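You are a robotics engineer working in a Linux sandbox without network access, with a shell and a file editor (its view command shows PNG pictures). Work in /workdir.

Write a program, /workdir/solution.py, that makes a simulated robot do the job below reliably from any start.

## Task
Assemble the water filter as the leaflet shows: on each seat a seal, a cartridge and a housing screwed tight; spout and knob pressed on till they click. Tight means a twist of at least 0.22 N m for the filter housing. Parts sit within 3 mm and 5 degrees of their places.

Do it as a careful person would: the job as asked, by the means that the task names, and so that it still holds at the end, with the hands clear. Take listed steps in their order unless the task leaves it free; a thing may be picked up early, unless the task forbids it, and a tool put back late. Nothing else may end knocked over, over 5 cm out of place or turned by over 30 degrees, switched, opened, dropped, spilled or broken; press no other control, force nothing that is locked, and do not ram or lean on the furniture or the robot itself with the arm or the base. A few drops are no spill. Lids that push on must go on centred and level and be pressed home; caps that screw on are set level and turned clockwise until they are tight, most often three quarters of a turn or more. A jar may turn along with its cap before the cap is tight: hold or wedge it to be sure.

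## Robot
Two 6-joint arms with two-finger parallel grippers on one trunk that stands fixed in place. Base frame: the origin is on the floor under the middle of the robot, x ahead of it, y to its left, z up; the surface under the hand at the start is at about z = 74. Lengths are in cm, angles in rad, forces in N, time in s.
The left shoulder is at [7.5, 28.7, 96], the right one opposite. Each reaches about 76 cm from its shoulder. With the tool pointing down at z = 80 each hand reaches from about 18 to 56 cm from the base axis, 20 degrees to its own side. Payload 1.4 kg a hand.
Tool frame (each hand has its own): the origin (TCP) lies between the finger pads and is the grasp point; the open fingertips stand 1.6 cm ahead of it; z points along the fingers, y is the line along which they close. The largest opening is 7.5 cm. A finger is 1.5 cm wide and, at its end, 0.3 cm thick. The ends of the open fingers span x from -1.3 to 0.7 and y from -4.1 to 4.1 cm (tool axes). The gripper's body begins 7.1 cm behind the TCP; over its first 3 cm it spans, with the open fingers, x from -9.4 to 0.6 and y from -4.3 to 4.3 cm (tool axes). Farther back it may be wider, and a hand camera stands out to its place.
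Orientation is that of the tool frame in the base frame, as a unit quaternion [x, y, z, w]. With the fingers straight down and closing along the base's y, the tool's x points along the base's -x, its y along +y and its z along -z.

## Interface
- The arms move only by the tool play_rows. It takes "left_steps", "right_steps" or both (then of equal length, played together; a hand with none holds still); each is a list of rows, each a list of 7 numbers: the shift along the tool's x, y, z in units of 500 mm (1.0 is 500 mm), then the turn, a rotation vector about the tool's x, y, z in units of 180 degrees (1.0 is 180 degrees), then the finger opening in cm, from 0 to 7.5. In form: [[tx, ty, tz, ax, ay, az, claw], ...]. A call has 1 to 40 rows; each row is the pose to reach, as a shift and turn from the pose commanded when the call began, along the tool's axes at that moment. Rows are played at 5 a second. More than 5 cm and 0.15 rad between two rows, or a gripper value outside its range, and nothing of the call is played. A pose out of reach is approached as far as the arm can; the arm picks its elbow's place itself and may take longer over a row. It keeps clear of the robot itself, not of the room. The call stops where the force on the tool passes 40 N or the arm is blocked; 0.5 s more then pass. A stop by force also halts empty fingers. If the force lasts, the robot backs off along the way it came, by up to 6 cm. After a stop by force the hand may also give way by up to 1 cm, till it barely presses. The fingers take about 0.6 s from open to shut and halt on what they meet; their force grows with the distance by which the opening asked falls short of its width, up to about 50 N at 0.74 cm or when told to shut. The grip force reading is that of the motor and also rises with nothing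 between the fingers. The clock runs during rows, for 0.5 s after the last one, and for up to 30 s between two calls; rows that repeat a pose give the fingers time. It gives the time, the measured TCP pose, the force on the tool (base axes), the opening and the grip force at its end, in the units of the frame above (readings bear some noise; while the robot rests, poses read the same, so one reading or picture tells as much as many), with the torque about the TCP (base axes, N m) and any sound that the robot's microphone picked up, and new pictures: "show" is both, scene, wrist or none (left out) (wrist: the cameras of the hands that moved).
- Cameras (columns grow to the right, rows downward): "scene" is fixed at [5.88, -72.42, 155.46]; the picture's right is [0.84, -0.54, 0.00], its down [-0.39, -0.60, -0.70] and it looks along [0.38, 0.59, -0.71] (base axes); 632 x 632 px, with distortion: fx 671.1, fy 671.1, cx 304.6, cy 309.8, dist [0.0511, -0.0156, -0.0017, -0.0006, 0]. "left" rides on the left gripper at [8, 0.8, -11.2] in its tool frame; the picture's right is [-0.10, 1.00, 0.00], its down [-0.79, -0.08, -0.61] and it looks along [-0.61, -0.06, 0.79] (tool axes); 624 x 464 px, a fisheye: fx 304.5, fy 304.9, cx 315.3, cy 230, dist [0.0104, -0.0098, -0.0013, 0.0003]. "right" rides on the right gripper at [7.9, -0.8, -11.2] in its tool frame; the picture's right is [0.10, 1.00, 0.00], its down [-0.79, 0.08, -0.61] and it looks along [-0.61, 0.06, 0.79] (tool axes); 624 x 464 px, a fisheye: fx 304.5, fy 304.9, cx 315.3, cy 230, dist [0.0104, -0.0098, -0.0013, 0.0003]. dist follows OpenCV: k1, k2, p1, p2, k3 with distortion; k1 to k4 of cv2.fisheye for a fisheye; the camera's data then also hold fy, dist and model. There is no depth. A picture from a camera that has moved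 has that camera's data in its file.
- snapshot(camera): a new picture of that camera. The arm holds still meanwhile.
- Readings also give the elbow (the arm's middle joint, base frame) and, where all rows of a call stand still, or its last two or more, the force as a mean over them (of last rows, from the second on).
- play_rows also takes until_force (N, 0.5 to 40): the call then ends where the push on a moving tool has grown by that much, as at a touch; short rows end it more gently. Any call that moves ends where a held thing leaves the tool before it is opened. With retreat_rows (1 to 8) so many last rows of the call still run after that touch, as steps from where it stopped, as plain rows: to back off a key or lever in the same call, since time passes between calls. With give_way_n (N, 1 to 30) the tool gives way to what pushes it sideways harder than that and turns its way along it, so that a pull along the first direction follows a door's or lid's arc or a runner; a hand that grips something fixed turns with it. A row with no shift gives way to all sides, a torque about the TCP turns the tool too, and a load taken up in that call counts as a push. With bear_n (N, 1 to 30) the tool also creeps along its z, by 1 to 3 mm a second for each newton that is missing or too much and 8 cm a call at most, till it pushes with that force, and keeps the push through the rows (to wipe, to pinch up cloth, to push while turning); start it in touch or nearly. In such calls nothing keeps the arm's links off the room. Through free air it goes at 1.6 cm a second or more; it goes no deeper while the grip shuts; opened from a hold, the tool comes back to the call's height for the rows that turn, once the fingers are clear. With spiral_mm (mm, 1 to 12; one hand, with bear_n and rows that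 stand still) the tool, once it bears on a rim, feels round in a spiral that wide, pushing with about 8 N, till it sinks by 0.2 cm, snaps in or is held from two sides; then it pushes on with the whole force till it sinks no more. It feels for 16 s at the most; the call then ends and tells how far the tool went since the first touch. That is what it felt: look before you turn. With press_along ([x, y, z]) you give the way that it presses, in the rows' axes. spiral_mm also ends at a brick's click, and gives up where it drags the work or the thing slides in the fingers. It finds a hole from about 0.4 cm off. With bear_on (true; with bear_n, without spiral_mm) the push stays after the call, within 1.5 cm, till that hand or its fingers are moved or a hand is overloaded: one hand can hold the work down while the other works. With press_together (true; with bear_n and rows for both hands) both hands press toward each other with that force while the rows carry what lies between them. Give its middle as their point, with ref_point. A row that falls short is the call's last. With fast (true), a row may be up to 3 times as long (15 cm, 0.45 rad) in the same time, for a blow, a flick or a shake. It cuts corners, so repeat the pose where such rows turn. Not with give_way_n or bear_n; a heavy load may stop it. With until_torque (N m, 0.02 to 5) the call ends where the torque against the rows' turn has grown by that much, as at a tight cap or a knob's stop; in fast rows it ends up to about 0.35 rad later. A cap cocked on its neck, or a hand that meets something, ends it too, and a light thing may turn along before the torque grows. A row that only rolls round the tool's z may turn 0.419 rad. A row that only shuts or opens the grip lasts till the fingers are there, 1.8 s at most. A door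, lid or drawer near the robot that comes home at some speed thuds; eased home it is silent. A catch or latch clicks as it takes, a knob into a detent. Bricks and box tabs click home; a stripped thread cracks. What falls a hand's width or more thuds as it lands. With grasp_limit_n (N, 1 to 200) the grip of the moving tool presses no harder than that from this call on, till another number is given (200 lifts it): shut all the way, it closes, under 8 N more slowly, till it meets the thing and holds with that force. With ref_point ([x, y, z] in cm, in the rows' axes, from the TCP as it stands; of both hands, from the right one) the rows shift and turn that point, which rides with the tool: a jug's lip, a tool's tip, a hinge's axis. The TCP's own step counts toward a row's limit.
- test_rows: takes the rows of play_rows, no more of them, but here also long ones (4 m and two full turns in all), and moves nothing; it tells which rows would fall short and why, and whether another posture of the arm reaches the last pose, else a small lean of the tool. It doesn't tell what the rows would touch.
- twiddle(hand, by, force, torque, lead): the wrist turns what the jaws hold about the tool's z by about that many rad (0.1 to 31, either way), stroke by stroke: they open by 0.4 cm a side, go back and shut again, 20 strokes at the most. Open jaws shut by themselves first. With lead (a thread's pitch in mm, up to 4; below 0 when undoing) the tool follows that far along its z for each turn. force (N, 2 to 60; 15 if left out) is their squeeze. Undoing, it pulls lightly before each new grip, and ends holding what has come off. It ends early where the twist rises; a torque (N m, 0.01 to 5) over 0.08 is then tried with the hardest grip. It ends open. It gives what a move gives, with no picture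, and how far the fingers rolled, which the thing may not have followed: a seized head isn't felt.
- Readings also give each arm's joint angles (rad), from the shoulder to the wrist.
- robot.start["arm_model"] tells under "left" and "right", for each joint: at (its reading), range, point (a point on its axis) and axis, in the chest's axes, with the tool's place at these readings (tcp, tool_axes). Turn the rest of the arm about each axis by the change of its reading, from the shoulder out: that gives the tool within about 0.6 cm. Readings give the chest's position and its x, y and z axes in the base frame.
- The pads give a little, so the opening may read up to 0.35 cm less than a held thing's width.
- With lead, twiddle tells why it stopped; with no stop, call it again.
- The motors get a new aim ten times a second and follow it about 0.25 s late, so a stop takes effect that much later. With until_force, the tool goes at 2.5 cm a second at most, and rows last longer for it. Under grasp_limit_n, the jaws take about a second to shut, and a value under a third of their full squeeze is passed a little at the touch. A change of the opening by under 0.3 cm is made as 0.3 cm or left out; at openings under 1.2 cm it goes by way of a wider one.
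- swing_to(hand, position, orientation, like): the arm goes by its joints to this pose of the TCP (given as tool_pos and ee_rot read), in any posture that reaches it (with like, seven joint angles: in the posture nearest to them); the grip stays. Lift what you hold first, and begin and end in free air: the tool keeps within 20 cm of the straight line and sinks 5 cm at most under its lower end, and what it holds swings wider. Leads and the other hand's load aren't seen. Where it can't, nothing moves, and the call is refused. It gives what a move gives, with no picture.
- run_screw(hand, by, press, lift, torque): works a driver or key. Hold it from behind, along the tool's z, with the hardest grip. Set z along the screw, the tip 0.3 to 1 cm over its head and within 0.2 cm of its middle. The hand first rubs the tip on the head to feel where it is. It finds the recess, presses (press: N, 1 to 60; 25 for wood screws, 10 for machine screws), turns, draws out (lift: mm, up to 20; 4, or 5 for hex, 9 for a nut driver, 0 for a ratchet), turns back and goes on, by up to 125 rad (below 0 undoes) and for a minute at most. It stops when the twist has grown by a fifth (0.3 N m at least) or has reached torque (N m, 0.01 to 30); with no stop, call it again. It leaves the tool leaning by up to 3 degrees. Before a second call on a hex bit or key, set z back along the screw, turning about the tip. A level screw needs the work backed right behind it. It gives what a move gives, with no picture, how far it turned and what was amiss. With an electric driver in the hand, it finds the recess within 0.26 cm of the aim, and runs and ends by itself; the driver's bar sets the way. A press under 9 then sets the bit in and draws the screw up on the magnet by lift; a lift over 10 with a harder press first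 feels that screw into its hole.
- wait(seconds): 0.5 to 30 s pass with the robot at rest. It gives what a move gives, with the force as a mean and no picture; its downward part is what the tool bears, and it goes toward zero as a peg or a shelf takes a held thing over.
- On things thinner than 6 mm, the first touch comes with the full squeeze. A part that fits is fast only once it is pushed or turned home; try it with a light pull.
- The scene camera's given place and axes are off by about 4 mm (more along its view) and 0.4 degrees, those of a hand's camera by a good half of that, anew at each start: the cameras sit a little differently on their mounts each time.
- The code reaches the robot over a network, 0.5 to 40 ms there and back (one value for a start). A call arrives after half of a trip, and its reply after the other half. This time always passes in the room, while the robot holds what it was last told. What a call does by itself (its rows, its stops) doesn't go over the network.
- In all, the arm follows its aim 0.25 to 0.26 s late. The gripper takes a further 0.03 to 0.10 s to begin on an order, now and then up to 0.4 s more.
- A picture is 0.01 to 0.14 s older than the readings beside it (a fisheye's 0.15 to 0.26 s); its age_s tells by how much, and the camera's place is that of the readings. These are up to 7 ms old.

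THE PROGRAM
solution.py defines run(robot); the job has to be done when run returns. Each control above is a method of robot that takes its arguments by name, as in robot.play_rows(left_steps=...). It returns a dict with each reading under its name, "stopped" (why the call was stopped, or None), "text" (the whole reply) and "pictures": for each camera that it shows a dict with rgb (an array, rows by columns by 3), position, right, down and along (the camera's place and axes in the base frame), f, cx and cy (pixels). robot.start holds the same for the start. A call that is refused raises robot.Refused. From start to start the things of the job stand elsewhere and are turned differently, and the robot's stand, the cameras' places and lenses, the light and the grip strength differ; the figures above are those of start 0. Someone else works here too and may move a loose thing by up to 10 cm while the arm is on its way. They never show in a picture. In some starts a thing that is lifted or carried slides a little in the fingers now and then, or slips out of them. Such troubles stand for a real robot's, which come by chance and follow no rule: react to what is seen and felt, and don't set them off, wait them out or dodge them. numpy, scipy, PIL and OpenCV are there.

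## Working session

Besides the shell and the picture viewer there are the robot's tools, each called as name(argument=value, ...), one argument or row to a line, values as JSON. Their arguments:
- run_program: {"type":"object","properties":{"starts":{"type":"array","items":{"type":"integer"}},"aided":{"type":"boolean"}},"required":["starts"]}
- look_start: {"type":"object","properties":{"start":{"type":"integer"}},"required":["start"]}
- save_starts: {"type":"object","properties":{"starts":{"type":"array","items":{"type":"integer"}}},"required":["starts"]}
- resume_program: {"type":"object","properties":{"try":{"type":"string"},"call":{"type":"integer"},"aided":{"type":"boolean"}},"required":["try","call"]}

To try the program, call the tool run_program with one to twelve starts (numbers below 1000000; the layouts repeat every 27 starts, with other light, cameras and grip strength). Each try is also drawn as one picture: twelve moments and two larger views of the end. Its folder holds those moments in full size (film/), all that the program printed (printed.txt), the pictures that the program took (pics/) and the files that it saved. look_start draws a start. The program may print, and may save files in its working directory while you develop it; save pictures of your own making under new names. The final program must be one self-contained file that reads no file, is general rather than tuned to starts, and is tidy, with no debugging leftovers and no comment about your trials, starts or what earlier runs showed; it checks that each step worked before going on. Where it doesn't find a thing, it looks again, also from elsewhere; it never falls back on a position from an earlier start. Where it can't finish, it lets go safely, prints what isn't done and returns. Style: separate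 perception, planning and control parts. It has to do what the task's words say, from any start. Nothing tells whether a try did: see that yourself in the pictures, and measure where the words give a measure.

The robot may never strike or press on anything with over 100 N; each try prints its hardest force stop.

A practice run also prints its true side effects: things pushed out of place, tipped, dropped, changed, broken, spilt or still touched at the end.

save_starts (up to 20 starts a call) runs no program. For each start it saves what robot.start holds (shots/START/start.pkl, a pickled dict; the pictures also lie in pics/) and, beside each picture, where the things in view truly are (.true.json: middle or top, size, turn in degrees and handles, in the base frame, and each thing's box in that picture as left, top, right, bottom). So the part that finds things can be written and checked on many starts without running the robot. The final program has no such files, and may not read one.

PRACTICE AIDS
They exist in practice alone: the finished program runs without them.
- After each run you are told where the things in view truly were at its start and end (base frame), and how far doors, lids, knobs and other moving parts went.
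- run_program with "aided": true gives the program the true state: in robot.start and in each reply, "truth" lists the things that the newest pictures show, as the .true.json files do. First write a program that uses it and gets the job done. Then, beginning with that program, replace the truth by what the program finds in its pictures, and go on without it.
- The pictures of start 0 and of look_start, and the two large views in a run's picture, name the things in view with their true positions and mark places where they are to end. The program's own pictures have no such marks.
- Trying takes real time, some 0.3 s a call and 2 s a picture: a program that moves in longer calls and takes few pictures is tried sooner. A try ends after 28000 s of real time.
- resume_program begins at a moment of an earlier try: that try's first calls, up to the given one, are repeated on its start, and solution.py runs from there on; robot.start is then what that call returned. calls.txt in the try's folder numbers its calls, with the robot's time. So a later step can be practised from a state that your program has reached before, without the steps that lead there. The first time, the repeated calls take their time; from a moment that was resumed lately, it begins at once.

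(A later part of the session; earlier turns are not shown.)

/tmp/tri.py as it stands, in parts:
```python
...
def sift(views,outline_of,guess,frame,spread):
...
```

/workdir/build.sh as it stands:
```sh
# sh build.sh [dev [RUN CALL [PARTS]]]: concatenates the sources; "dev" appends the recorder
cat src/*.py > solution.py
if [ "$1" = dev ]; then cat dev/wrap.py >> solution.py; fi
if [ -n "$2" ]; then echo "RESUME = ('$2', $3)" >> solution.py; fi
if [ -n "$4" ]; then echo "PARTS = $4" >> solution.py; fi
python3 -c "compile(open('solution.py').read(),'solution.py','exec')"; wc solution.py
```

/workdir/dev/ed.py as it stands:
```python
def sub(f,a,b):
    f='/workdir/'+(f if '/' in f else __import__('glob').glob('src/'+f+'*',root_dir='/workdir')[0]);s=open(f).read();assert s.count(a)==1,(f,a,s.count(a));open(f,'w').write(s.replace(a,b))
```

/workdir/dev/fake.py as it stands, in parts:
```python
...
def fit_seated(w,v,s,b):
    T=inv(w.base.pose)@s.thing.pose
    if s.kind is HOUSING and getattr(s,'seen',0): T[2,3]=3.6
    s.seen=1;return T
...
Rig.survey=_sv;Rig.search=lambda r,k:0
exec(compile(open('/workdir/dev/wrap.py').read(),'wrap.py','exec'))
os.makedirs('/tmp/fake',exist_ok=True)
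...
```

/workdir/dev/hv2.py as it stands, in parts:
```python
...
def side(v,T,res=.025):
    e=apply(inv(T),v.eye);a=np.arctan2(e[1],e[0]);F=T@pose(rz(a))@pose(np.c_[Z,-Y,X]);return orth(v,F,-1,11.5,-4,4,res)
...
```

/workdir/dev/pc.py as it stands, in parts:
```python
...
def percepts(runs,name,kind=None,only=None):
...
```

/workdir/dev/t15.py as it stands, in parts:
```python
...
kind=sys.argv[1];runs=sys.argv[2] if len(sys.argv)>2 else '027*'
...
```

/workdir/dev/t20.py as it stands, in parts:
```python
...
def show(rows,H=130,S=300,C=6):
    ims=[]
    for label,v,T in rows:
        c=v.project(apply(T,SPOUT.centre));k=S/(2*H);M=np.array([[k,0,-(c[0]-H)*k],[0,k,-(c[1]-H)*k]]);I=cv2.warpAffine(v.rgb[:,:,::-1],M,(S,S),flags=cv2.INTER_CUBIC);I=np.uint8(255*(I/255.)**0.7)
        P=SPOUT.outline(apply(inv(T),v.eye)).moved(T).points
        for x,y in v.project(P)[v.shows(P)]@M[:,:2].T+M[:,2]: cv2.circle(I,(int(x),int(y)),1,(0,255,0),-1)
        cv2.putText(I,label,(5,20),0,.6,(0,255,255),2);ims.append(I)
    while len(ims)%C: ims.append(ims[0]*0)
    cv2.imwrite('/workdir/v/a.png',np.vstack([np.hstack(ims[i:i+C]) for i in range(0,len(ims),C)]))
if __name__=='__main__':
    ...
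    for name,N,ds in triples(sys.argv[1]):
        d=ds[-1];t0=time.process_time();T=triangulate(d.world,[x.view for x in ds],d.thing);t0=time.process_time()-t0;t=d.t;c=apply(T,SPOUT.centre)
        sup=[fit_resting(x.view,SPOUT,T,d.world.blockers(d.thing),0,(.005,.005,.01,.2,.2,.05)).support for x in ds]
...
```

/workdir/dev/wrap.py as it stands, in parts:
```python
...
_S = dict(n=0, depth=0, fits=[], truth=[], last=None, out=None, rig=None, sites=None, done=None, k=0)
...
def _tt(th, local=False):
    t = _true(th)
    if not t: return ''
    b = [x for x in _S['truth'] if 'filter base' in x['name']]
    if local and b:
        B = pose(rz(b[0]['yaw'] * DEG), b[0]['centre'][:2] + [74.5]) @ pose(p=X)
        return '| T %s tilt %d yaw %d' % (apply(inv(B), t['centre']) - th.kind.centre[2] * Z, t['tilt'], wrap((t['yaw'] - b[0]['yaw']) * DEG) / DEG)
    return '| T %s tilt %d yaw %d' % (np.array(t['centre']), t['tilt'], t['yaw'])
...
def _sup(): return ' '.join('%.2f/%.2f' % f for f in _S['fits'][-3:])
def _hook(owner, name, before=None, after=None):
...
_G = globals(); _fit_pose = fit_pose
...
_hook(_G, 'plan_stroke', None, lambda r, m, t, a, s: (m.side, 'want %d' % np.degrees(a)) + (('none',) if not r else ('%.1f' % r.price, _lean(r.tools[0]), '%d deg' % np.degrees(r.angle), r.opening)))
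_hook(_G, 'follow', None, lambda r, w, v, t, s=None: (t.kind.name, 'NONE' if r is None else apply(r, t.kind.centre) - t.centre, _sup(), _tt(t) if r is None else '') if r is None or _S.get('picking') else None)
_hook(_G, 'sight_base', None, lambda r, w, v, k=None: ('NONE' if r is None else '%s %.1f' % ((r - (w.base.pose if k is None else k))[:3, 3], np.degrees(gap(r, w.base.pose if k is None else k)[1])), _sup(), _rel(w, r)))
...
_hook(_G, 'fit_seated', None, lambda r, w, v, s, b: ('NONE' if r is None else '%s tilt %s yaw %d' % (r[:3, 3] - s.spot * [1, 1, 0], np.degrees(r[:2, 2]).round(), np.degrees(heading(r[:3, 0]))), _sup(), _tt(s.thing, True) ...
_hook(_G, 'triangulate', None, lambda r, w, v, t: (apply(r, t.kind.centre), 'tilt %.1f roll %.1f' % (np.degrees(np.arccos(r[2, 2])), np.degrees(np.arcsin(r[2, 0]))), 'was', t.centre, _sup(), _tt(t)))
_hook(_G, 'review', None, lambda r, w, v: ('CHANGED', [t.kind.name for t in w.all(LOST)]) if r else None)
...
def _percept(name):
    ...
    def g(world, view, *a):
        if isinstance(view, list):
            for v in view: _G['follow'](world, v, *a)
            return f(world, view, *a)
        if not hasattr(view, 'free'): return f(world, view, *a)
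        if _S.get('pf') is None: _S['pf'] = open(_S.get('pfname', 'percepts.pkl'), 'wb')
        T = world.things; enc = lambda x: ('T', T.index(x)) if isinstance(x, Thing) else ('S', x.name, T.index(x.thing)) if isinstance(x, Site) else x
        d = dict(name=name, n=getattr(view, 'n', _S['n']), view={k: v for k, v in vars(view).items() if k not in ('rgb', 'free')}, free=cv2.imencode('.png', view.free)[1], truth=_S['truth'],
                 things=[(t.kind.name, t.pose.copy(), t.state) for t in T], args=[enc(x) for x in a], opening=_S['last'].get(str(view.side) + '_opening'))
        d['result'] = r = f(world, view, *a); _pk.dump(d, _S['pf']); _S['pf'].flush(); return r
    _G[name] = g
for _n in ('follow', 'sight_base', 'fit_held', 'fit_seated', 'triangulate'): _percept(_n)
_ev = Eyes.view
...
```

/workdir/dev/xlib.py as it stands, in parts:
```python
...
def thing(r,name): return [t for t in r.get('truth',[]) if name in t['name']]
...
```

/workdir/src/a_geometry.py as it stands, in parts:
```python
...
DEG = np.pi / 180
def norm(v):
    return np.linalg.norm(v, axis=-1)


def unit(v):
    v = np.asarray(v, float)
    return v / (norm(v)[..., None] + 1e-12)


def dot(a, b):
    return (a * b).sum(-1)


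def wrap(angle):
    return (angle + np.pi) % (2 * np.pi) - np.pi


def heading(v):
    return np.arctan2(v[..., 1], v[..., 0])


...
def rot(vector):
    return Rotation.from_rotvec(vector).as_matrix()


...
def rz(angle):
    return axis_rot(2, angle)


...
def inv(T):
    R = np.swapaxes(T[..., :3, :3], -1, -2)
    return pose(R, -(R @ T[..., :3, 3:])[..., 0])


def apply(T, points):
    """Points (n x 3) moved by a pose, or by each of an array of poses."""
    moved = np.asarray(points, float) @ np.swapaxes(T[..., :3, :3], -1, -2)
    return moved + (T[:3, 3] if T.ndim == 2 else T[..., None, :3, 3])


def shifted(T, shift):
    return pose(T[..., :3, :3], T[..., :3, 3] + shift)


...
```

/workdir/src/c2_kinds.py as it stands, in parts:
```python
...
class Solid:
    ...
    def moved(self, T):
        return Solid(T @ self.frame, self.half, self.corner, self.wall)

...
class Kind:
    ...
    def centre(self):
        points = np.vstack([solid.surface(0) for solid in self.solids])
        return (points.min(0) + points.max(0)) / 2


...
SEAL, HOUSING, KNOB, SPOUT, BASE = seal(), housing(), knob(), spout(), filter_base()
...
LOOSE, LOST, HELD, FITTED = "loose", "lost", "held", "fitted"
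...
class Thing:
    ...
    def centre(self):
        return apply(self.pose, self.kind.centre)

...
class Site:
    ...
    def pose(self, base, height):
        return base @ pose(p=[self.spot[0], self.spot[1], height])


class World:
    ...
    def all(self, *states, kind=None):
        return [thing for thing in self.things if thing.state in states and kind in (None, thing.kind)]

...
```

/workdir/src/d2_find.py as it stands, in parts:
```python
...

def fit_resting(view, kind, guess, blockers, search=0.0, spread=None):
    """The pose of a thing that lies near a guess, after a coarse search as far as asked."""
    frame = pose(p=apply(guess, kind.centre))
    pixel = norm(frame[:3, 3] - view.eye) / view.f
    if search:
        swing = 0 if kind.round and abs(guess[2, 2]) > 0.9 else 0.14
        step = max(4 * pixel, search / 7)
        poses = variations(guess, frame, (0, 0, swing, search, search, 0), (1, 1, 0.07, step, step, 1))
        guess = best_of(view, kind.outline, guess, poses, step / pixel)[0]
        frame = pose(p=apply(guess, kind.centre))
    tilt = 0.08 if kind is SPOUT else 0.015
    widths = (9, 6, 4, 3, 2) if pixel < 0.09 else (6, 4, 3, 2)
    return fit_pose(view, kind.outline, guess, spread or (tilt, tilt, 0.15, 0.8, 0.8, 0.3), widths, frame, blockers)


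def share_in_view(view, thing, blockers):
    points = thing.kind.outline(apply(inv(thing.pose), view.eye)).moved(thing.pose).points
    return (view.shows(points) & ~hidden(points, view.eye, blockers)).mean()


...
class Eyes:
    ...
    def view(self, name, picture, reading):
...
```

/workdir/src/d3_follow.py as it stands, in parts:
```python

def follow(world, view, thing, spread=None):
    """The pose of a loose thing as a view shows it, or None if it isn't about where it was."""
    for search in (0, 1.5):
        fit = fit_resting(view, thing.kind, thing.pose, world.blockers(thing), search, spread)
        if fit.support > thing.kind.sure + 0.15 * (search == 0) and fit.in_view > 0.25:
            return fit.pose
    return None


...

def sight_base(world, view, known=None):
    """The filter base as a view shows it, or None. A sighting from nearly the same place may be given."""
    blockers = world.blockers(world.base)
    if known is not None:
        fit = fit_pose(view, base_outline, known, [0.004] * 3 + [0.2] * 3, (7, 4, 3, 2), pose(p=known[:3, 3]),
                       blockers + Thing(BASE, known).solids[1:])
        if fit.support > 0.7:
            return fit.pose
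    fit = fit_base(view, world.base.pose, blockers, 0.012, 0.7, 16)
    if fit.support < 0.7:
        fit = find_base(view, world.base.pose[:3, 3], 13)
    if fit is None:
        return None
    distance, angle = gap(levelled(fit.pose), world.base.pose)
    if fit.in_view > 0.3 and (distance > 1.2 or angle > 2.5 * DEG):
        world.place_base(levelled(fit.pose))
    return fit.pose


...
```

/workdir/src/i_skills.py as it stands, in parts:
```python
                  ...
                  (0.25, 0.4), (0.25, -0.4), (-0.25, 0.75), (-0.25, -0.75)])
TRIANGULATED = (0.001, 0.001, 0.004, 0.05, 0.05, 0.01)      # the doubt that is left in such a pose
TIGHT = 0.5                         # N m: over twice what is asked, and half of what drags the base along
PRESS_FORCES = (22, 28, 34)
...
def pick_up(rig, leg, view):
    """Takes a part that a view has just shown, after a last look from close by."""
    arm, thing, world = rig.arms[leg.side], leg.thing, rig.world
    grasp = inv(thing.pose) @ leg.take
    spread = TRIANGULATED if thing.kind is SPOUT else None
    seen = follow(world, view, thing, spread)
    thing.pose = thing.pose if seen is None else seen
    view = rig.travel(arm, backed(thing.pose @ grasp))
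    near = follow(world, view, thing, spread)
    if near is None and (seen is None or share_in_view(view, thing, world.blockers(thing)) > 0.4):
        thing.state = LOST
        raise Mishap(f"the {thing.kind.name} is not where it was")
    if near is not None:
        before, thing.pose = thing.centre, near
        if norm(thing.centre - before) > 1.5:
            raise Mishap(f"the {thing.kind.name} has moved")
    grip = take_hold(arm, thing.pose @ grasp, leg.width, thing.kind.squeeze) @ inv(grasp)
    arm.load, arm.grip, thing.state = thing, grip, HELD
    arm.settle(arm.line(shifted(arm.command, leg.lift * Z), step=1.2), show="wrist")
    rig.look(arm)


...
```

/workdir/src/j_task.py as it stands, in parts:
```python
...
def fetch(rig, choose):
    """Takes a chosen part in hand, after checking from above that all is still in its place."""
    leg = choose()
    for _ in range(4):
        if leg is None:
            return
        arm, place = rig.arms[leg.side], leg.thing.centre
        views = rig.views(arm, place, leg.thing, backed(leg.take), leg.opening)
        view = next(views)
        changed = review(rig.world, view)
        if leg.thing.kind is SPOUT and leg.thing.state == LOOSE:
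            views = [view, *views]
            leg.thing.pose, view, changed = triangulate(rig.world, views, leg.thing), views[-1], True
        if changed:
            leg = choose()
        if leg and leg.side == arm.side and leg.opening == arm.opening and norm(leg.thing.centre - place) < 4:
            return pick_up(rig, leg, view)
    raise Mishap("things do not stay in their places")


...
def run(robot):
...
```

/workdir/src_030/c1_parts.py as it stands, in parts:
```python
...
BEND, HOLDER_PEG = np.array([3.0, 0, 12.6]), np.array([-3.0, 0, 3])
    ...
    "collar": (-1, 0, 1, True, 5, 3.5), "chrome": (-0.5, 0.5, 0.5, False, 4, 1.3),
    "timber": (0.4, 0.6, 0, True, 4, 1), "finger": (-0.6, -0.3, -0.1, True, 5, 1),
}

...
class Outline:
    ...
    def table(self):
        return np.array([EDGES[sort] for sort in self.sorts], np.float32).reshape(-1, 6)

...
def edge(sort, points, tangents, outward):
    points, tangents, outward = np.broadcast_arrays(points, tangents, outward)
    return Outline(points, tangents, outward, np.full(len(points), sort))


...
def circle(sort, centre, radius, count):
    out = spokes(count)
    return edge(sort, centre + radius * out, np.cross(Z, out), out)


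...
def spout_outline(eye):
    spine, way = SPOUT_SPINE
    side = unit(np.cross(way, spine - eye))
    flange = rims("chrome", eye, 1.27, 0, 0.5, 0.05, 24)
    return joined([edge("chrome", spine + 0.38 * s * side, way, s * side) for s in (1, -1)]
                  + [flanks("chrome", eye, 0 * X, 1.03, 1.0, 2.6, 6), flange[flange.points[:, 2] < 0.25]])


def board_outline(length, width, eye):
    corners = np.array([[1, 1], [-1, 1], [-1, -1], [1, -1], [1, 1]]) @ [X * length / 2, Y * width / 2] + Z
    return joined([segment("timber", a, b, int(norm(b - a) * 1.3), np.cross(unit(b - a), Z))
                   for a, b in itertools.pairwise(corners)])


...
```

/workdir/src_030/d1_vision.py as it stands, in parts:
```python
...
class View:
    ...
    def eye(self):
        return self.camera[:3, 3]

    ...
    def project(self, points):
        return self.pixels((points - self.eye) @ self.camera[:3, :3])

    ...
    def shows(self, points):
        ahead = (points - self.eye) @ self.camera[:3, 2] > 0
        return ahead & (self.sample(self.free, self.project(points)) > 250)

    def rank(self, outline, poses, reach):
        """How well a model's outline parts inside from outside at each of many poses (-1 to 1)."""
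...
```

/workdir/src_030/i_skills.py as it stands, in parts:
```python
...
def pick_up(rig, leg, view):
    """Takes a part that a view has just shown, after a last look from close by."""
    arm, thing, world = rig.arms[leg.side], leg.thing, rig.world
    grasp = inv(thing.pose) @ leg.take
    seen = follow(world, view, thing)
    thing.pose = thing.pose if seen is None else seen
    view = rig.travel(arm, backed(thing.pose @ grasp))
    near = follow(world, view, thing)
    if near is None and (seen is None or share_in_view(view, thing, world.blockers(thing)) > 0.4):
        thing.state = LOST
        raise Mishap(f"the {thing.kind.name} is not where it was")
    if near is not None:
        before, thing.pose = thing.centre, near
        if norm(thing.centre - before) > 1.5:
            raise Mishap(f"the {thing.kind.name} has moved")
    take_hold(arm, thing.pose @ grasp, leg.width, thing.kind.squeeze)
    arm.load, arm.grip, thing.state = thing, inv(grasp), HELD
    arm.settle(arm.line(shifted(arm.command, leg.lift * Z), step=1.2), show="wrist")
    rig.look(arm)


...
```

```bash
cd /workdir; cat dev/ed.py; cat > /tmp/e1.py <<'E'
exec(open('/workdir/dev/ed.py').read())
sub('c1','''    "timber": (0.4, 0.6, 0, True, 4, 1), "finger": (-0.6, -0.3, -0.1, True, 5, 1),
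''','''    "steel": (-0.55, 0, 1, True, 6, 1.3), "timber": (0.4, 0.6, 0, True, 4, 1), "finger": (-0.6, -0.3, -0.1, True, 5, 1),
''')
sub('c1','''def board_outline(length''','''def lying_spout_outline(up, eye):
    """The spout against the table. Its lower side mirrors the wood, so that it seems to lie higher."""
    outline = spout_outline(eye)
    raised = outline.points + np.where(outline.points[:, 2:] < 4, 0.55, 0.2) * up
    return edge("steel", raised, outline.tangents, outline.outward)


def board_outline(length''')
sub('d2','def fit_resting(view, kind, guess, blockers, search=0.0, spread=None):','def fit_resting(view, kind, guess, blockers, search=0.0):')
sub('d2','spread or (tilt, tilt, 0.15, 0.8, 0.8, 0.3)','(tilt, tilt, 0.15, 0.8, 0.8, 0.3)')
s=open('src/d3_follow.py').read()
a,b=s.index('def follow('),s.index('def sight_base')
s=s[:a]+'''def sift(views, guess, frame, spread):
    """The pose of the lying spout that fits some views best, and its score.

    Its thin, shiny tube shows many false edges, so a cloud of poses is narrowed down step by step.
    """
    def placed(x):
        return frame @ pose(rot(x[..., :3] * spread[:3]), x[..., 3:] * spread[3:]) @ inv(frame) @ guess

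    random, mean, scatter = np.random.default_rng(0), np.zeros(6), np.eye(6)
    for reach in (0.9, 0.7, 0.55, 0.45, 0.4, 0.35, 0.35):
        x, T = random.multivariate_normal(mean, scatter, 500), placed(mean)
        scores = np.mean([view.rank(lying_spout_outline(T[2, :3], apply(inv(T), view.eye)), placed(x),
                                    reach * view.f / norm(frame[:3, 3] - view.eye)) for view in views], 0)
        best = x[np.argsort(scores - 0.004 * dot(x, x))[-40:]]
        mean, scatter = best.mean(0), 1.3 * np.cov(best.T)
    return placed(mean), scores.max()


def triangulate(views, thing):
    """The pose of the spout, which may lie askew and on either side. One view would tell little of depth."""
    fits = [sift(views, T, T @ pose(p=8 * Z), (0.07, 0.07, 0.3, 0.8, 0.6, 1.0))
            for T in (thing.pose, thing.pose @ pose(rz(np.pi)))]
    return max(fits, key=lambda fit: fit[1])[0]


def follow(world, view, thing):
    """The pose of a loose thing as a view shows it, or None if it isn't about where it was."""
    blockers = world.blockers(thing)
    if thing.kind is SPOUT:
        T, score = sift([view], thing.pose, pose(p=thing.centre), (0.001, 0.001, 0.03, 0.5, 0.5, 0.01))
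        return T if score > 0.45 * max(share_in_view(view, thing, blockers), 0.4) else None
    for search in (0, 1.5):
        fit = fit_resting(view, thing.kind, thing.pose, blockers, search)
        if fit.support > thing.kind.sure + 0.15 * (search == 0) and fit.in_view > 0.25:
            return fit.pose
    return None


'''+s[b:]
open('src/d3_follow.py','w').write(s)
sub('i_','''TRIANGULATED = (0.001, 0.001, 0.004, 0.05, 0.05, 0.01)      # the doubt that is left in such a pose
''','')
sub('i_','''    grasp = inv(thing.pose) @ leg.take
    spread = TRIANGULATED if thing.kind is SPOUT else None
    seen = follow(world, view, thing, spread)
''','''    grasp = inv(thing.pose) @ shifted(leg.take, -0.25 * (thing.kind is SPOUT) * Z)      # well under its thin tube
    seen = follow(world, view, thing)
''')
sub('i_','near = follow(world, view, thing, spread)','near = follow(world, view, thing)')
sub('j_','triangulate(rig.world, views, leg.thing)','triangulate(views, leg.thing)')
E
python3 /tmp/e1.py; sh build.sh; sed -i 's/T=triangulate(d.world,\[x.view for x in ds\],d.thing)/T=triangulate([x.view for x in ds],d.thing)/; s/sup=\[fit_resting.*/sup=[sift([x.view],T,pose(p=c),(0.001,0.001,0.03,0.5,0.5,0.01))[1]\/share_in_view(x.view,Thing(SPOUT,T),d.world.blockers(d.thing)) for x in ds]/' dev/t20.py; head -5 dev/an3.py; python3 dev/t20.py '033_*' | tail -30
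```

```text
def sub(f,a,b):
    f='/workdir/'+(f if '/' in f else __import__('glob').glob('src/'+f+'*',root_dir='/workdir')[0]);s=open(f).read();assert s.count(a)==1,(f,a,s.count(a));open(f,'w').write(s.replace(a,b))
  2565  15508 120657 solution.py
import sys,pickle,os,json,time,glob,numpy as np
sys.path.insert(0,'/workdir/dev')
from truth import start,truth
np.set_printoptions(precision=2,suppress=True,linewidth=200)
for f in sorted(glob.glob('/workdir/src/*.py')): exec(compile(open(f).read(),f,'exec'))
58 38 err [-0.94 -0.35  0.  ] tilt 87.0 (87) roll -0.5 dyaw -0 [1.04 1.   1.  ] 0.5s
58 50 err [-1.12  0.03  0.13] tilt 94.4 (94) roll 2.3 dyaw -0 [0.99 1.   1.  ] 0.5s
59 40 err [-0.24 -0.57  0.08] tilt 93.4 (94) roll 1.3 dyaw -1 [1. 1. 1.] 0.4s
59 52 err [-0.24 -0.29  0.05] tilt 95.1 (94) roll 2.9 dyaw -1 [0.96 1.   0.91] 0.4s
62 41 err [0.03 0.17 0.  ] tilt 95.2 (94) roll 23.1 dyaw -1 [0.96 1.   0.88] 0.4s
64 39 err [-0.91  0.38  0.03] tilt 85.9 (87) roll -14.9 dyaw -0 [1.   0.99 0.98] 0.5s
64 43 err [-0.8   0.45 -0.08] tilt 86.2 (87) roll -14.3 dyaw 0 [1.   0.99 1.  ] 0.5s
64 51 err [-0.57  0.43 -0.19] tilt 85.6 (87) roll -14.5 dyaw -1 [0.95 0.99 1.  ] 0.5s
66 40 err [-0.29  0.16 -0.03] tilt 98.0 (99) roll -0.8 dyaw 1 [0.99 1.   1.  ] 0.4s
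66 52 err [-0.32  0.16  0.2 ] tilt 96.2 (94) roll 0.7 dyaw 1 [0.96 0.99 0.91] 0.4s
66 60 err [-0.26  0.17  0.09] tilt 95.8 (94) roll 0.2 dyaw 2 [0.98 0.99 0.93] 0.4s
66 68 err [-0.25  0.18  0.07] tilt 95.6 (94) roll 0.5 dyaw 1 [0.97 1.   0.93] 0.4s
69 41 err [-1.39 -1.31  0.13] tilt 89.3 (88) roll 4.5 dyaw -1 [1.02 0.98 0.96] 0.4s
69 53 err [-2.45 -0.59  0.22] tilt 95.7 (94) roll 1.0 dyaw -1 [0.93 1.   0.98] 0.4s
71 40 err [ 0.03 -0.94  0.09] tilt 96.3 (98) roll -6.3 dyaw -1 [0.97 1.   0.97] 0.5s
76 39 err [-0.27 -0.36 -0.21] tilt 100.5 (99) roll 2.4 dyaw -1 [0.83 0.99 1.  ] 0.5s
76 53 err [-0.64 -0.27  0.03] tilt 92.7 (94) roll 2.4 dyaw 1 [0.95 1.   0.94] 0.5s
77 40 err [-1.2   0.02  0.09] tilt 94.0 (94) roll 0.6 dyaw -0 [0.89 1.   1.  ] 0.4s
77 52 err [-0.32  0.6   0.26] tilt 92.0 (93) roll -1.2 dyaw -0 [0.96 0.9  0.79] 0.4s
77 127 err [-0.34  0.62  0.3 ] tilt 92.6 (93) roll 0.5 dyaw -1 [0.96 0.89 0.79] 0.4s
78 38 err [-0.14 -0.78  0.21] tilt 95.4 (95) roll 33.8 dyaw -1 [0.88 0.89 0.98] 0.4s
78 46 err [-0.04 -0.73  0.2 ] tilt 94.9 (95) roll 24.8 dyaw 0 [0.94 0.93 0.84] 0.4s
78 54 err [-0.05 -0.78  0.21] tilt 95.8 (95) roll 26.9 dyaw -1 [0.94 0.93 0.85] 0.4s
```

```bash
cd /workdir; cat > dev/t21.py <<'E'
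exec(open('/workdir/dev/pc.py').read())
rng=np.random.default_rng(0);A=[];Bq=[]
for d in percepts(sys.argv[1],'follow','spout'):
    th=d.thing;v=d.view;bl=d.world.blockers(th)
    def sc(T):
        t=Thing(SPOUT,T);sh=share_in_view(v,t,bl);T2,s=sift([v],T,pose(p=t.centre),(0.001,0.001,0.03,0.5,0.5,0.01));return s/max(sh,.4),sh,norm((T2-T)[:3,3])
    s,sh,mv=sc(th.pose);A.append(s)
    ab=[]
    for k in range(3):
        a=rng.uniform(0,6.3);T=shifted(th.pose,rng.uniform(2.5,9)*np.array([np.cos(a),np.sin(a),0]));x=sc(T)
        if x[1]>.6: ab.append(x[0]);Bq.append(x[0])
    if s<.7 or max(ab,default=0)>.4: print(d.run,d.n,'%.2f share %.2f moved %.2f'%(s,sh,mv),np.array(ab))
print(np.percentile(A,[0,5,25,50]),np.percentile(Bq,[50,75,90,95,100]),len(A))
E
python3 dev/t21.py '03[03]_*' | tail -50
```

```text
033_start64 49 0.61 share 1.00 moved 0.30 [0.3  0.17 0.29]
033_start64 50 0.64 share 1.00 moved 0.74 [0.27 0.25 0.02]
033_start64 51 0.59 share 1.00 moved 0.91 [0.11 0.51 0.19]
033_start64 51 0.61 share 1.00 moved 0.57 [0.12 0.05 0.24]
033_start64 52 0.48 share 1.00 moved 0.90 [0.36 0.09 0.38]
033_start66 19 0.19 share 0.70 moved 1.85 [0.13 0.  ]
033_start66 20 0.18 share 0.70 moved 1.83 [0.04 0.1  0.07]
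033_start66 38 0.49 share 0.31 moved 0.93 [0.33]
033_start66 38 1.00 share 0.87 moved 0.48 [0.24 0.49]
033_start66 40 1.00 share 1.00 moved 0.04 [0.23 0.52 0.12]
033_start66 45 0.24 share 0.66 moved 1.22 [0.17]
033_start66 50 0.86 share 0.98 moved 0.50 [0.38 0.42 0.07]
033_start66 52 0.93 share 1.00 moved 0.07 [0.71 0.48 0.19]
033_start66 58 0.94 share 0.98 moved 0.60 [0.92 0.19 0.03]
033_start66 60 0.92 share 1.00 moved 0.66 [0.08 0.17 0.8 ]
033_start66 60 0.93 share 1.00 moved 0.14 [0.16 0.17 0.51]
033_start66 66 0.99 share 0.93 moved 0.60 [0.39 1.11 0.37]
033_start66 66 0.99 share 0.93 moved 0.60 [0.22 0.05 0.94]
033_start66 69 0.89 share 0.67 moved 0.20 [0.64 0.41 0.63]
033_start69 39 0.21 share 0.38 moved 1.57 [0.09 0.02]
033_start69 40 0.96 share 0.89 moved 0.44 [1.17 0.35 0.07]
033_start69 51 0.95 share 0.90 moved 0.43 [0.4  0.98 0.18]
033_start69 51 0.95 share 0.90 moved 0.43 [0.84 0.33 0.17]
033_start71 19 0.14 share 0.36 moved 0.97 [0.13 0.08]
033_start71 38 0.19 share 1.00 moved 1.72 [0.27]
033_start71 39 1.00 share 1.00 moved 0.01 [0.48 0.09 0.11]
033_start76 37 0.80 share 1.00 moved 0.90 [0.11 0.71 0.16]
033_start76 53 0.90 share 0.94 moved 0.97 [0.3  0.24 0.45]
033_start76 54 0.93 share 0.75 moved 0.14 [0.05 0.85]
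033_start77 38 0.91 share 1.00 moved 0.53 [0.03 0.04 0.88]
033_start77 38 0.17 share 1.00 moved 1.92 [0.12 0.17 0.21]
033_start77 41 0.97 share 0.75 moved 0.03 [0.02 0.79 0.01]
033_start77 50 0.95 share 0.98 moved 0.52 [0.37 0.96 0.19]
033_start77 52 0.78 share 1.00 moved 0.87 [0.01 0.07 0.4 ]
033_start77 52 0.77 share 1.00 moved 0.58 [0.09 0.12 0.77]
033_start78 19 0.18 share 0.14 moved 1.97 []
033_start78 36 0.61 share 0.90 moved 1.08 [0.14 0.07 0.1 ]
033_start78 36 0.13 share 0.55 moved 1.12 [0.08 0.08 0.1 ]
033_start78 36 0.64 share 0.82 moved 0.53 [0.25 0.1  0.03]
033_start78 37 0.68 share 0.72 moved 0.43 [0.65 0.04]
033_start78 44 0.80 share 0.83 moved 0.18 [0.08 0.54 0.1 ]
033_start78 44 0.18 share 0.33 moved 1.47 [0.14 0.19]
033_start78 45 0.66 share 1.00 moved 0.41 [0.1  0.83 0.8 ]
033_start78 46 0.51 share 1.00 moved 0.35 [0.29]
033_start78 46 0.44 share 1.00 moved 0.46 [0.24 0.05 0.18]
033_start78 52 0.16 share 0.42 moved 1.51 [0.1  0.11]
033_start78 52 0.78 share 0.87 moved 0.31 [0.14 0.43 0.04]
033_start78 54 0.53 share 1.00 moved 0.30 [0.1  0.01]
033_start78 54 0.54 share 1.00 moved 0.36 [0.41 0.09 0.08]
[-0.01  0.08  0.19  0.82] [0.13 0.25 0.45 0.65 1.34] 390
```

```bash
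cd /workdir; cat > /tmp/e2.py <<'E'
exec(open('/workdir/dev/ed.py').read())
s=open('src/d3_follow.py').read()
a,b=s.index('def sift('),s.index('def sight_base')
s=s[:a]+'''def follow(world, view, thing):
    """The pose of a loose thing as a view shows it, or None if it isn't about where it was."""
    for search in (0, 1.5):
        fit = fit_resting(view, thing.kind, thing.pose, world.blockers(thing), search)
        if fit.support > thing.kind.sure + 0.15 * (search == 0) and fit.in_view > 0.25:
            return fit.pose
    return None


def sift(world, views, spout, guess, frame, spread):
    """The pose of the lying spout that fits some views best, and how well it does (up to about 1).

    Its thin, shiny tube shows many false edges, so a cloud of poses is narrowed down step by step.
    """
    def placed(x):
        return frame @ pose(rot(x[..., :3] * spread[:3]), x[..., 3:] * spread[3:]) @ inv(frame) @ guess

    random, mean, scatter = np.random.default_rng(0), np.zeros(6), np.eye(6)
    for reach in (0.9, 0.7, 0.55, 0.45, 0.4, 0.35, 0.35):
        x, T = random.multivariate_normal(mean, scatter, 500), placed(mean)
        scores = np.mean([view.rank(lying_spout_outline(T[2, :3], apply(inv(T), view.eye)), placed(x),
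                                    reach * view.f / norm(frame[:3, 3] - view.eye)) for view in views], 0)
        best = x[np.argsort(scores - 0.004 * dot(x, x))[-40:]]
        mean, scatter = best.mean(0), 1.3 * np.cov(best.T)
    shares = [share_in_view(view, Thing(SPOUT, placed(mean)), world.blockers(spout)) for view in views]
    return placed(mean), scores.max() / max(np.mean(shares), 0.5)


def triangulate(world, views):
    """Settles the pose of the spout, which may lie askew and on either side. One view tells little of depth."""
    for spout in world.all(LOOSE, LOST, kind=SPOUT):
        fits = [sift(world, views, spout, T, T @ pose(p=8 * Z), (0.07, 0.07, 0.3, 0.8, 0.6, 1.0))
                for T in (spout.pose, spout.pose @ pose(rz(np.pi)))]
        T, score = max(fits, key=lambda fit: fit[1])
        spout.pose, spout.state = (T, LOOSE) if score > 0.68 else (spout.pose, LOST)


def follow_spout(world, view, spout):
    """The pose of the triangulated spout as one view shows it, or None."""
    T, score = sift(world, [view], spout, spout.pose, pose(p=spout.centre), (0.001, 0.001, 0.02, 0.5, 0.5, 0.01))
    return T if score > 0.6 else None


'''+s[b:]
open('src/d3_follow.py','w').write(s)
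sub('i_','''    seen = follow(world, view, thing)
''','''    locate = follow_spout if thing.kind is SPOUT else follow
    seen = locate(world, view, thing)
''')
sub('i_','near = follow(world, view, thing)','near = locate(world, view, thing)')
sub('j_','''        if leg.thing.kind is SPOUT and leg.thing.state == LOOSE:
            views = [view, *views]
            leg.thing.pose, view, changed = triangulate(views, leg.thing), views[-1], True
''','''        if leg.thing.kind is SPOUT:
            views = [view, *views]
            triangulate(rig.world, views)
            view, changed = views[-1], True
''')
sub('dev/wrap.py','''_hook(_G, 'follow', None, lambda r, w, v, t, s=None: (t.kind.name, 'NONE' if r is None else apply(r, t.kind.centre) - t.centre, _sup(), _tt(t) if r is None else '') if r is None or _S.get('picking') else None)''',
'''for _n in ('follow', 'follow_spout'): _hook(_G, _n, None, lambda r, w, v, t: (t.kind.name, 'NONE' if r is None else apply(r, t.kind.centre) - t.centre, _sup(), _tt(t) if r is None else '') if r is None or _S.get('picking') else None)
_sift = sift
def sift(*a):
    r = _sift(*a); _S['fits'].append((r[1], 0)); return r''')
s=open('dev/wrap.py').read()
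a=s.index("_hook(_G, 'triangulate'");b=s.index("\n",a)
s=s[:a]+"""_hook(_G, 'triangulate', None, lambda r, w, v: [x for t in w.all(LOOSE, LOST, kind=SPOUT) for x in (t.state, t.centre, 'tilt %.1f roll %.1f' % (np.degrees(np.arccos(t.pose[2, 2])), np.degrees(np.arcsin(t.pose[2, 0]))), _sup(), _tt(t))])"""+s[b:]
s=s.replace("""            for v in view: _G['follow'](world, v, *a)
""","""            for v in view:
                for t in world.all(LOOSE, LOST, kind=SPOUT): _G['follow'](world, v, t)
""").replace("for _n in ('follow', 'sight_base',","for _n in ('follow', 'follow_spout', 'sight_base',")
open('dev/wrap.py','w').write(s)
E
python3 /tmp/e2.py; grep -n "triangulate\|follow" dev/fake.py; cat dev/t15.py; grep -n "fit_seated\|extra\|press_home" runs/033_start62/out.txt | tail -22
```

```text
37:follow=lambda w,v,t,s=None:t.pose
38:triangulate=lambda w,v,t:t.pose
exec(open('/workdir/dev/pc.py').read())
kind=sys.argv[1];runs=sys.argv[2] if len(sys.argv)>2 else '027*'
_f=fit_pose;L=[]
def fit_pose(*a,**k):
    r=_f(*a,**k);L.append(r);return r
def show(r,site): return 'None' if r is None else '%s t%s y%d'%(r[:3,3]-site.spot*[1,1,0],np.degrees(r[:2,2]).round(),np.degrees(heading(r[:3,0])))
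for d in percepts(runs,'fit_seated',kind):
    site,base=d.args;w=d.world;v=d.view;k=site.kind
    if not d.t or d.B is None: continue
    tz=apply(inv(d.B),d.t['centre'])-k.centre[2]*Z-site.spot*[1,1,0];L.clear()
    r=fit_seated(w,v,site,base)
    print(d.run[9:],d.n,'true',tz,'tilt',d.t['tilt'],'yaw %d'%np.degrees(wrap(d.t['yaw']*DEG-heading(d.B[:3,0]))) if k is SPOUT else '','old',show(d.result,site),'new',show(r,site),'%.2f %.2f'%(L[0].support,max(f.support for f in L[-3:])))
37: 29 -- press_home t91
41: 30 fit_seated [0. -0.02 3.75] tilt [0. -0.] yaw 165 0.94/1.00 0.94/1.00 0.94/1.00 | T [13.44 -3. 3.85] tilt 0 yaw 94 
76: 59 extra views
78: 61 fit_seated [0. -0.01 3.84] tilt [-0. 0.] yaw 0 0.71/1.00 0.77/1.00 0.78/1.00 | T [15.96 2.59 3.8] tilt 0 yaw 11 
80: 62 fit_seated [0.02 -0.01 4.3] tilt [-0. -0.] yaw 0 0.62/1.00 0.60/1.00 0.61/1.00 | T [15.96 2.59 3.8] tilt 0 yaw 11 
82: 63 fit_seated [0.04 0.02 3.93] tilt [0. 0.] yaw 10 0.52/0.81 0.55/0.82 0.63/0.82 | T [15.96 2.59 3.8] tilt 0 yaw 11 
83: 63 -- press_home t200
87: 66 fit_seated [0.02 0.01 3.73] tilt [0. 0.] yaw 0 0.54/0.85 0.47/0.87 0.59/0.78 | T [15.96 2.59 3.8] tilt 0 yaw 11 
95: 73 extra views
97: 75 fit_seated NONE 0.58/1.00 0.58/1.00 0.57/1.00 | T [15.95 2.69 3.7] tilt 0 yaw 9 
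99: 76 fit_seated [0.01 -0.02 3.58] tilt [0. 0.] yaw 0 0.65/1.00 0.88/1.00 0.86/1.00 | T [15.95 2.69 3.7] tilt 0 yaw 9 
101: 77 fit_seated [-0.06 0.13 4.49] tilt [-0. 0.] yaw 10 0.76/1.00 0.78/1.00 0.76/1.00 | T [15.95 2.69 3.7] tilt 0 yaw 9 
```

```bash
cd /workdir; sed -i 's/^follow=lambda w,v,t,s=None:t.pose/follow=follow_spout=lambda w,v,t:t.pose/; s/^triangulate=lambda w,v,t:t.pose/triangulate=lambda w,v:None/' dev/fake.py; cat > dev/t22.py <<'E'
# heading of the seated spout
exec(open('/workdir/dev/pc.py').read())
def show(rows,H=170,S=340,C=5):
    ims=[]
    for label,v,T in rows:
        c=v.project(apply(T,BEND));k=S/(2*H);M=np.array([[k,0,-(c[0]-H)*k],[0,k,-(c[1]-H)*k]]);I=cv2.warpAffine(v.rgb[:,:,::-1],M,(S,S),flags=cv2.INTER_CUBIC);I=np.uint8(255*(I/255.)**0.7)
        P=SPOUT.outline(apply(inv(T),v.eye)).moved(T).points
        for x,y in v.project(P)[v.shows(P)]@M[:,:2].T+M[:,2]: cv2.circle(I,(int(x),int(y)),1,(0,255,0),-1)
        cv2.putText(I,label,(5,20),0,.6,(0,255,255),2);ims.append(I)
    while len(ims)%C: ims.append(ims[0]*0)
    cv2.imwrite('/workdir/v/a.png',np.vstack([np.hstack(ims[i:i+C]) for i in range(0,len(ims),C)]))
def measure(world,view,site,base):
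    r=fit_seated(world,view,site,base);return r,0
exec(os.environ.get('PRE',''));rows=[];E=[]
for d in percepts(sys.argv[1],'fit_seated','spout'):
    site,base=d.args;v=d.view
    if not d.t or d.B is None or d.t['tilt']>5: continue
    ty=np.degrees(wrap(d.t['yaw']*DEG-heading(d.B[:3,0])));tz=(apply(inv(d.B),d.t['centre'])-SPOUT.centre[2]*Z)[2]
    t0=time.process_time();r,info=measure(d.world,v,site,base);t0=time.process_time()-t0
    way=v.eye-apply(site.thing.pose,BEND);el=np.degrees(np.arcsin(unit(way)[2]));az=np.degrees(wrap(heading(way)-heading(site.thing.pose[:3,0])))
    e=np.nan if r is None else np.degrees(wrap(heading(r[:3,0])-ty*DEG));E.append((e,d.opening))
    if not os.environ.get('Q') or not abs(e)<2.5: print(d.run[-2:],d.n,'o%.0f el %.0f az %.0f d %.0f'%(d.opening,el,az,norm(way)),'true %.0f'%ty,'err %.1f'%e,'' if r is None else 'dz %.2f'%(r[2,3]-tz),info,'%.1fs'%t0)
    if '%s:%d'%(d.run[-2:],d.n) in sys.argv[2:] and r is not None: rows.append(('%s:%d'%(d.run[-2:],d.n),v,base@r))
E=np.array(E)
for m in (E[:,1]>7,E[:,1]<7): print(m.sum(),'none',np.isnan(E[m,0]).sum(),'pct',np.nanpercentile(abs(E[m,0]),[50,75,90,100]))
if rows: show(rows)
E
python3 dev/t22.py '033_*' 62:61 62:62 62:63 62:66 62:76 58:68 58:69 58:70 58:71 58:72 58:73 59:70 59:71 59:72 59:73 59:74 59:75
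```

```text
58 68 o7 el 41 az 94 d 22 true 133 err -2.8 dz 0.15 0 0.6s
58 69 o7 el 41 az 154 d 22 true 133 err -2.8 dz -0.01 0 0.5s
58 70 o7 el 43 az -134 d 22 true 133 err -2.8 dz -0.01 0 0.5s
58 72 o3 el 28 az -141 d 21 true 133 err -2.8 dz -0.00 0 0.5s
58 81 o3 el 35 az -142 d 24 true 4 err -4.0 dz 0.21 0 0.5s
58 91 o7 el 43 az -164 d 20 true 3 err -3.0 dz 0.57 0 0.5s
58 92 o7 el 39 az -104 d 22 true 3 err -3.0 dz 0.06 0 0.5s
58 93 o7 el 18 az 165 d 22 true 3 err -3.0 dz 0.21 0 0.5s
59 73 o7 el 42 az 122 d 22 true 132 err -2.1 dz -0.03 0 0.5s
59 74 o7 el 44 az -167 d 22 true 132 err -2.1 dz 0.03 0 0.6s
59 75 o7 el 27 az 95 d 22 true 132 err nan  0 0.6s
59 77 o3 el 39 az -156 d 24 true 132 err -2.1 dz 0.08 0 0.5s
59 86 o3 el 36 az -145 d 24 true 2 err -2.0 dz 0.16 0 0.6s
59 95 o7 el 40 az -92 d 21 true 2 err -2.0 dz 0.07 0 0.6s
59 96 o7 el 44 az -165 d 21 true 2 err -2.0 dz 0.25 0 0.6s
62 61 o8 el 40 az 96 d 22 true 11 err -10.8 dz 0.04 0 0.6s
62 62 o8 el 44 az 168 d 22 true 11 err -10.8 dz 0.50 0 0.6s
62 63 o8 el 11 az 126 d 22 true 11 err -0.5 dz 0.13 0 0.6s
62 66 o3 el 29 az 107 d 20 true 11 err -10.8 dz -0.07 0 0.5s
62 75 o7 el 41 az 142 d 22 true 10 err nan  0 0.6s
62 76 o7 el 38 az 76 d 22 true 10 err -10.0 dz -0.12 0 0.6s
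62 77 o7 el 43 az 25 d 22 true 10 err 0.3 dz 0.79 0 0.6s
69 69 o7 el 41 az 91 d 21 true 154 err -3.8 dz -0.09 0 0.6s
69 70 o7 el 39 az 157 d 21 true 154 err -3.8 dz -0.19 0 0.6s
69 71 o7 el 39 az -143 d 21 true 154 err -3.8 dz 0.05 0 0.5s
69 73 o3 el 28 az -145 d 20 true 154 err -3.8 dz -0.01 0 0.5s
69 82 o3 el 29 az -169 d 20 true 10 err -4.8 dz 0.08 0 0.6s
69 91 o7 el 43 az 177 d 22 true 5 err nan  0 0.5s
69 92 o7 el 39 az -118 d 22 true 5 err -5.0 dz 0.26 0 0.6s
69 93 o7 el 28 az -71 d 22 true 5 err -5.0 dz 0.07 0 0.6s
71 100 o7 el 42 az 98 d 22 true 151 err -0.9 dz 0.00 0 0.6s
71 101 o7 el 40 az 163 d 22 true 151 err -0.9 dz 0.06 0 0.6s
71 102 o7 el 44 az -147 d 22 true 151 err -0.9 dz -0.15 0 0.5s
71 104 o3 el 29 az -153 d 20 true 151 err -0.9 dz -0.05 0 0.5s
71 113 o3 el 32 az -112 d 24 true 11 err -0.9 dz -0.12 0 0.6s
71 122 o7 el 40 az -96 d 22 true 1 err -1.0 dz -0.12 0 0.5s
71 123 o7 el 42 az -155 d 22 true 1 err -1.0 dz 0.12 0 0.6s
71 124 o7 el 14 az -50 d 22 true 1 err -1.0 dz 0.06 0 0.6s
76 69 o8 el 44 az 95 d 22 true 111 err -0.9 dz -0.05 0 0.5s
76 70 o8 el 39 az 154 d 22 true 111 err -0.9 dz -0.01 0 0.5s
76 71 o8 el 16 az 63 d 22 true 111 err -0.9 dz -0.01 0 0.5s
76 74 o3 el 29 az -128 d 21 true 111 err -0.9 dz 0.10 0 0.5s
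76 83 o3 el 33 az -140 d 20 true 1 err -1.0 dz 0.16 0 0.5s
76 93 o8 el 40 az -96 d 22 true 1 err -1.0 dz 0.05 0 0.5s
76 94 o8 el 42 az -155 d 22 true 1 err -1.0 dz 0.27 0 0.5s
76 95 o8 el 15 az -50 d 22 true 1 err -1.0 dz 0.05 0 0.6s
77 144 o7 el 39 az 107 d 22 true 1 err -0.6 dz -0.05 0 0.5s
77 145 o7 el 43 az 168 d 22 true 1 err -0.6 dz 0.00 0 0.5s
77 146 o7 el 14 az 77 d 22 true 1 err -0.6 dz -0.11 0 0.5s
77 149 o3 el 29 az 120 d 20 true 1 err -0.6 dz 0.14 0 0.5s
77 159 o7 el 42 az 140 d 22 true 0 err -0.0 dz 0.17 0 0.5s
77 160 o7 el 52 az 67 d 22 true 0 err 0.0 dz 0.13 0 0.5s
77 161 o7 el 44 az 9 d 22 true 0 err 0.0 dz 0.05 0 0.5s
41 none 3 pct [ 1.    3.    5.   10.82]
12 none 0 pct [ 2.03  3.88  4.76 10.82]
```

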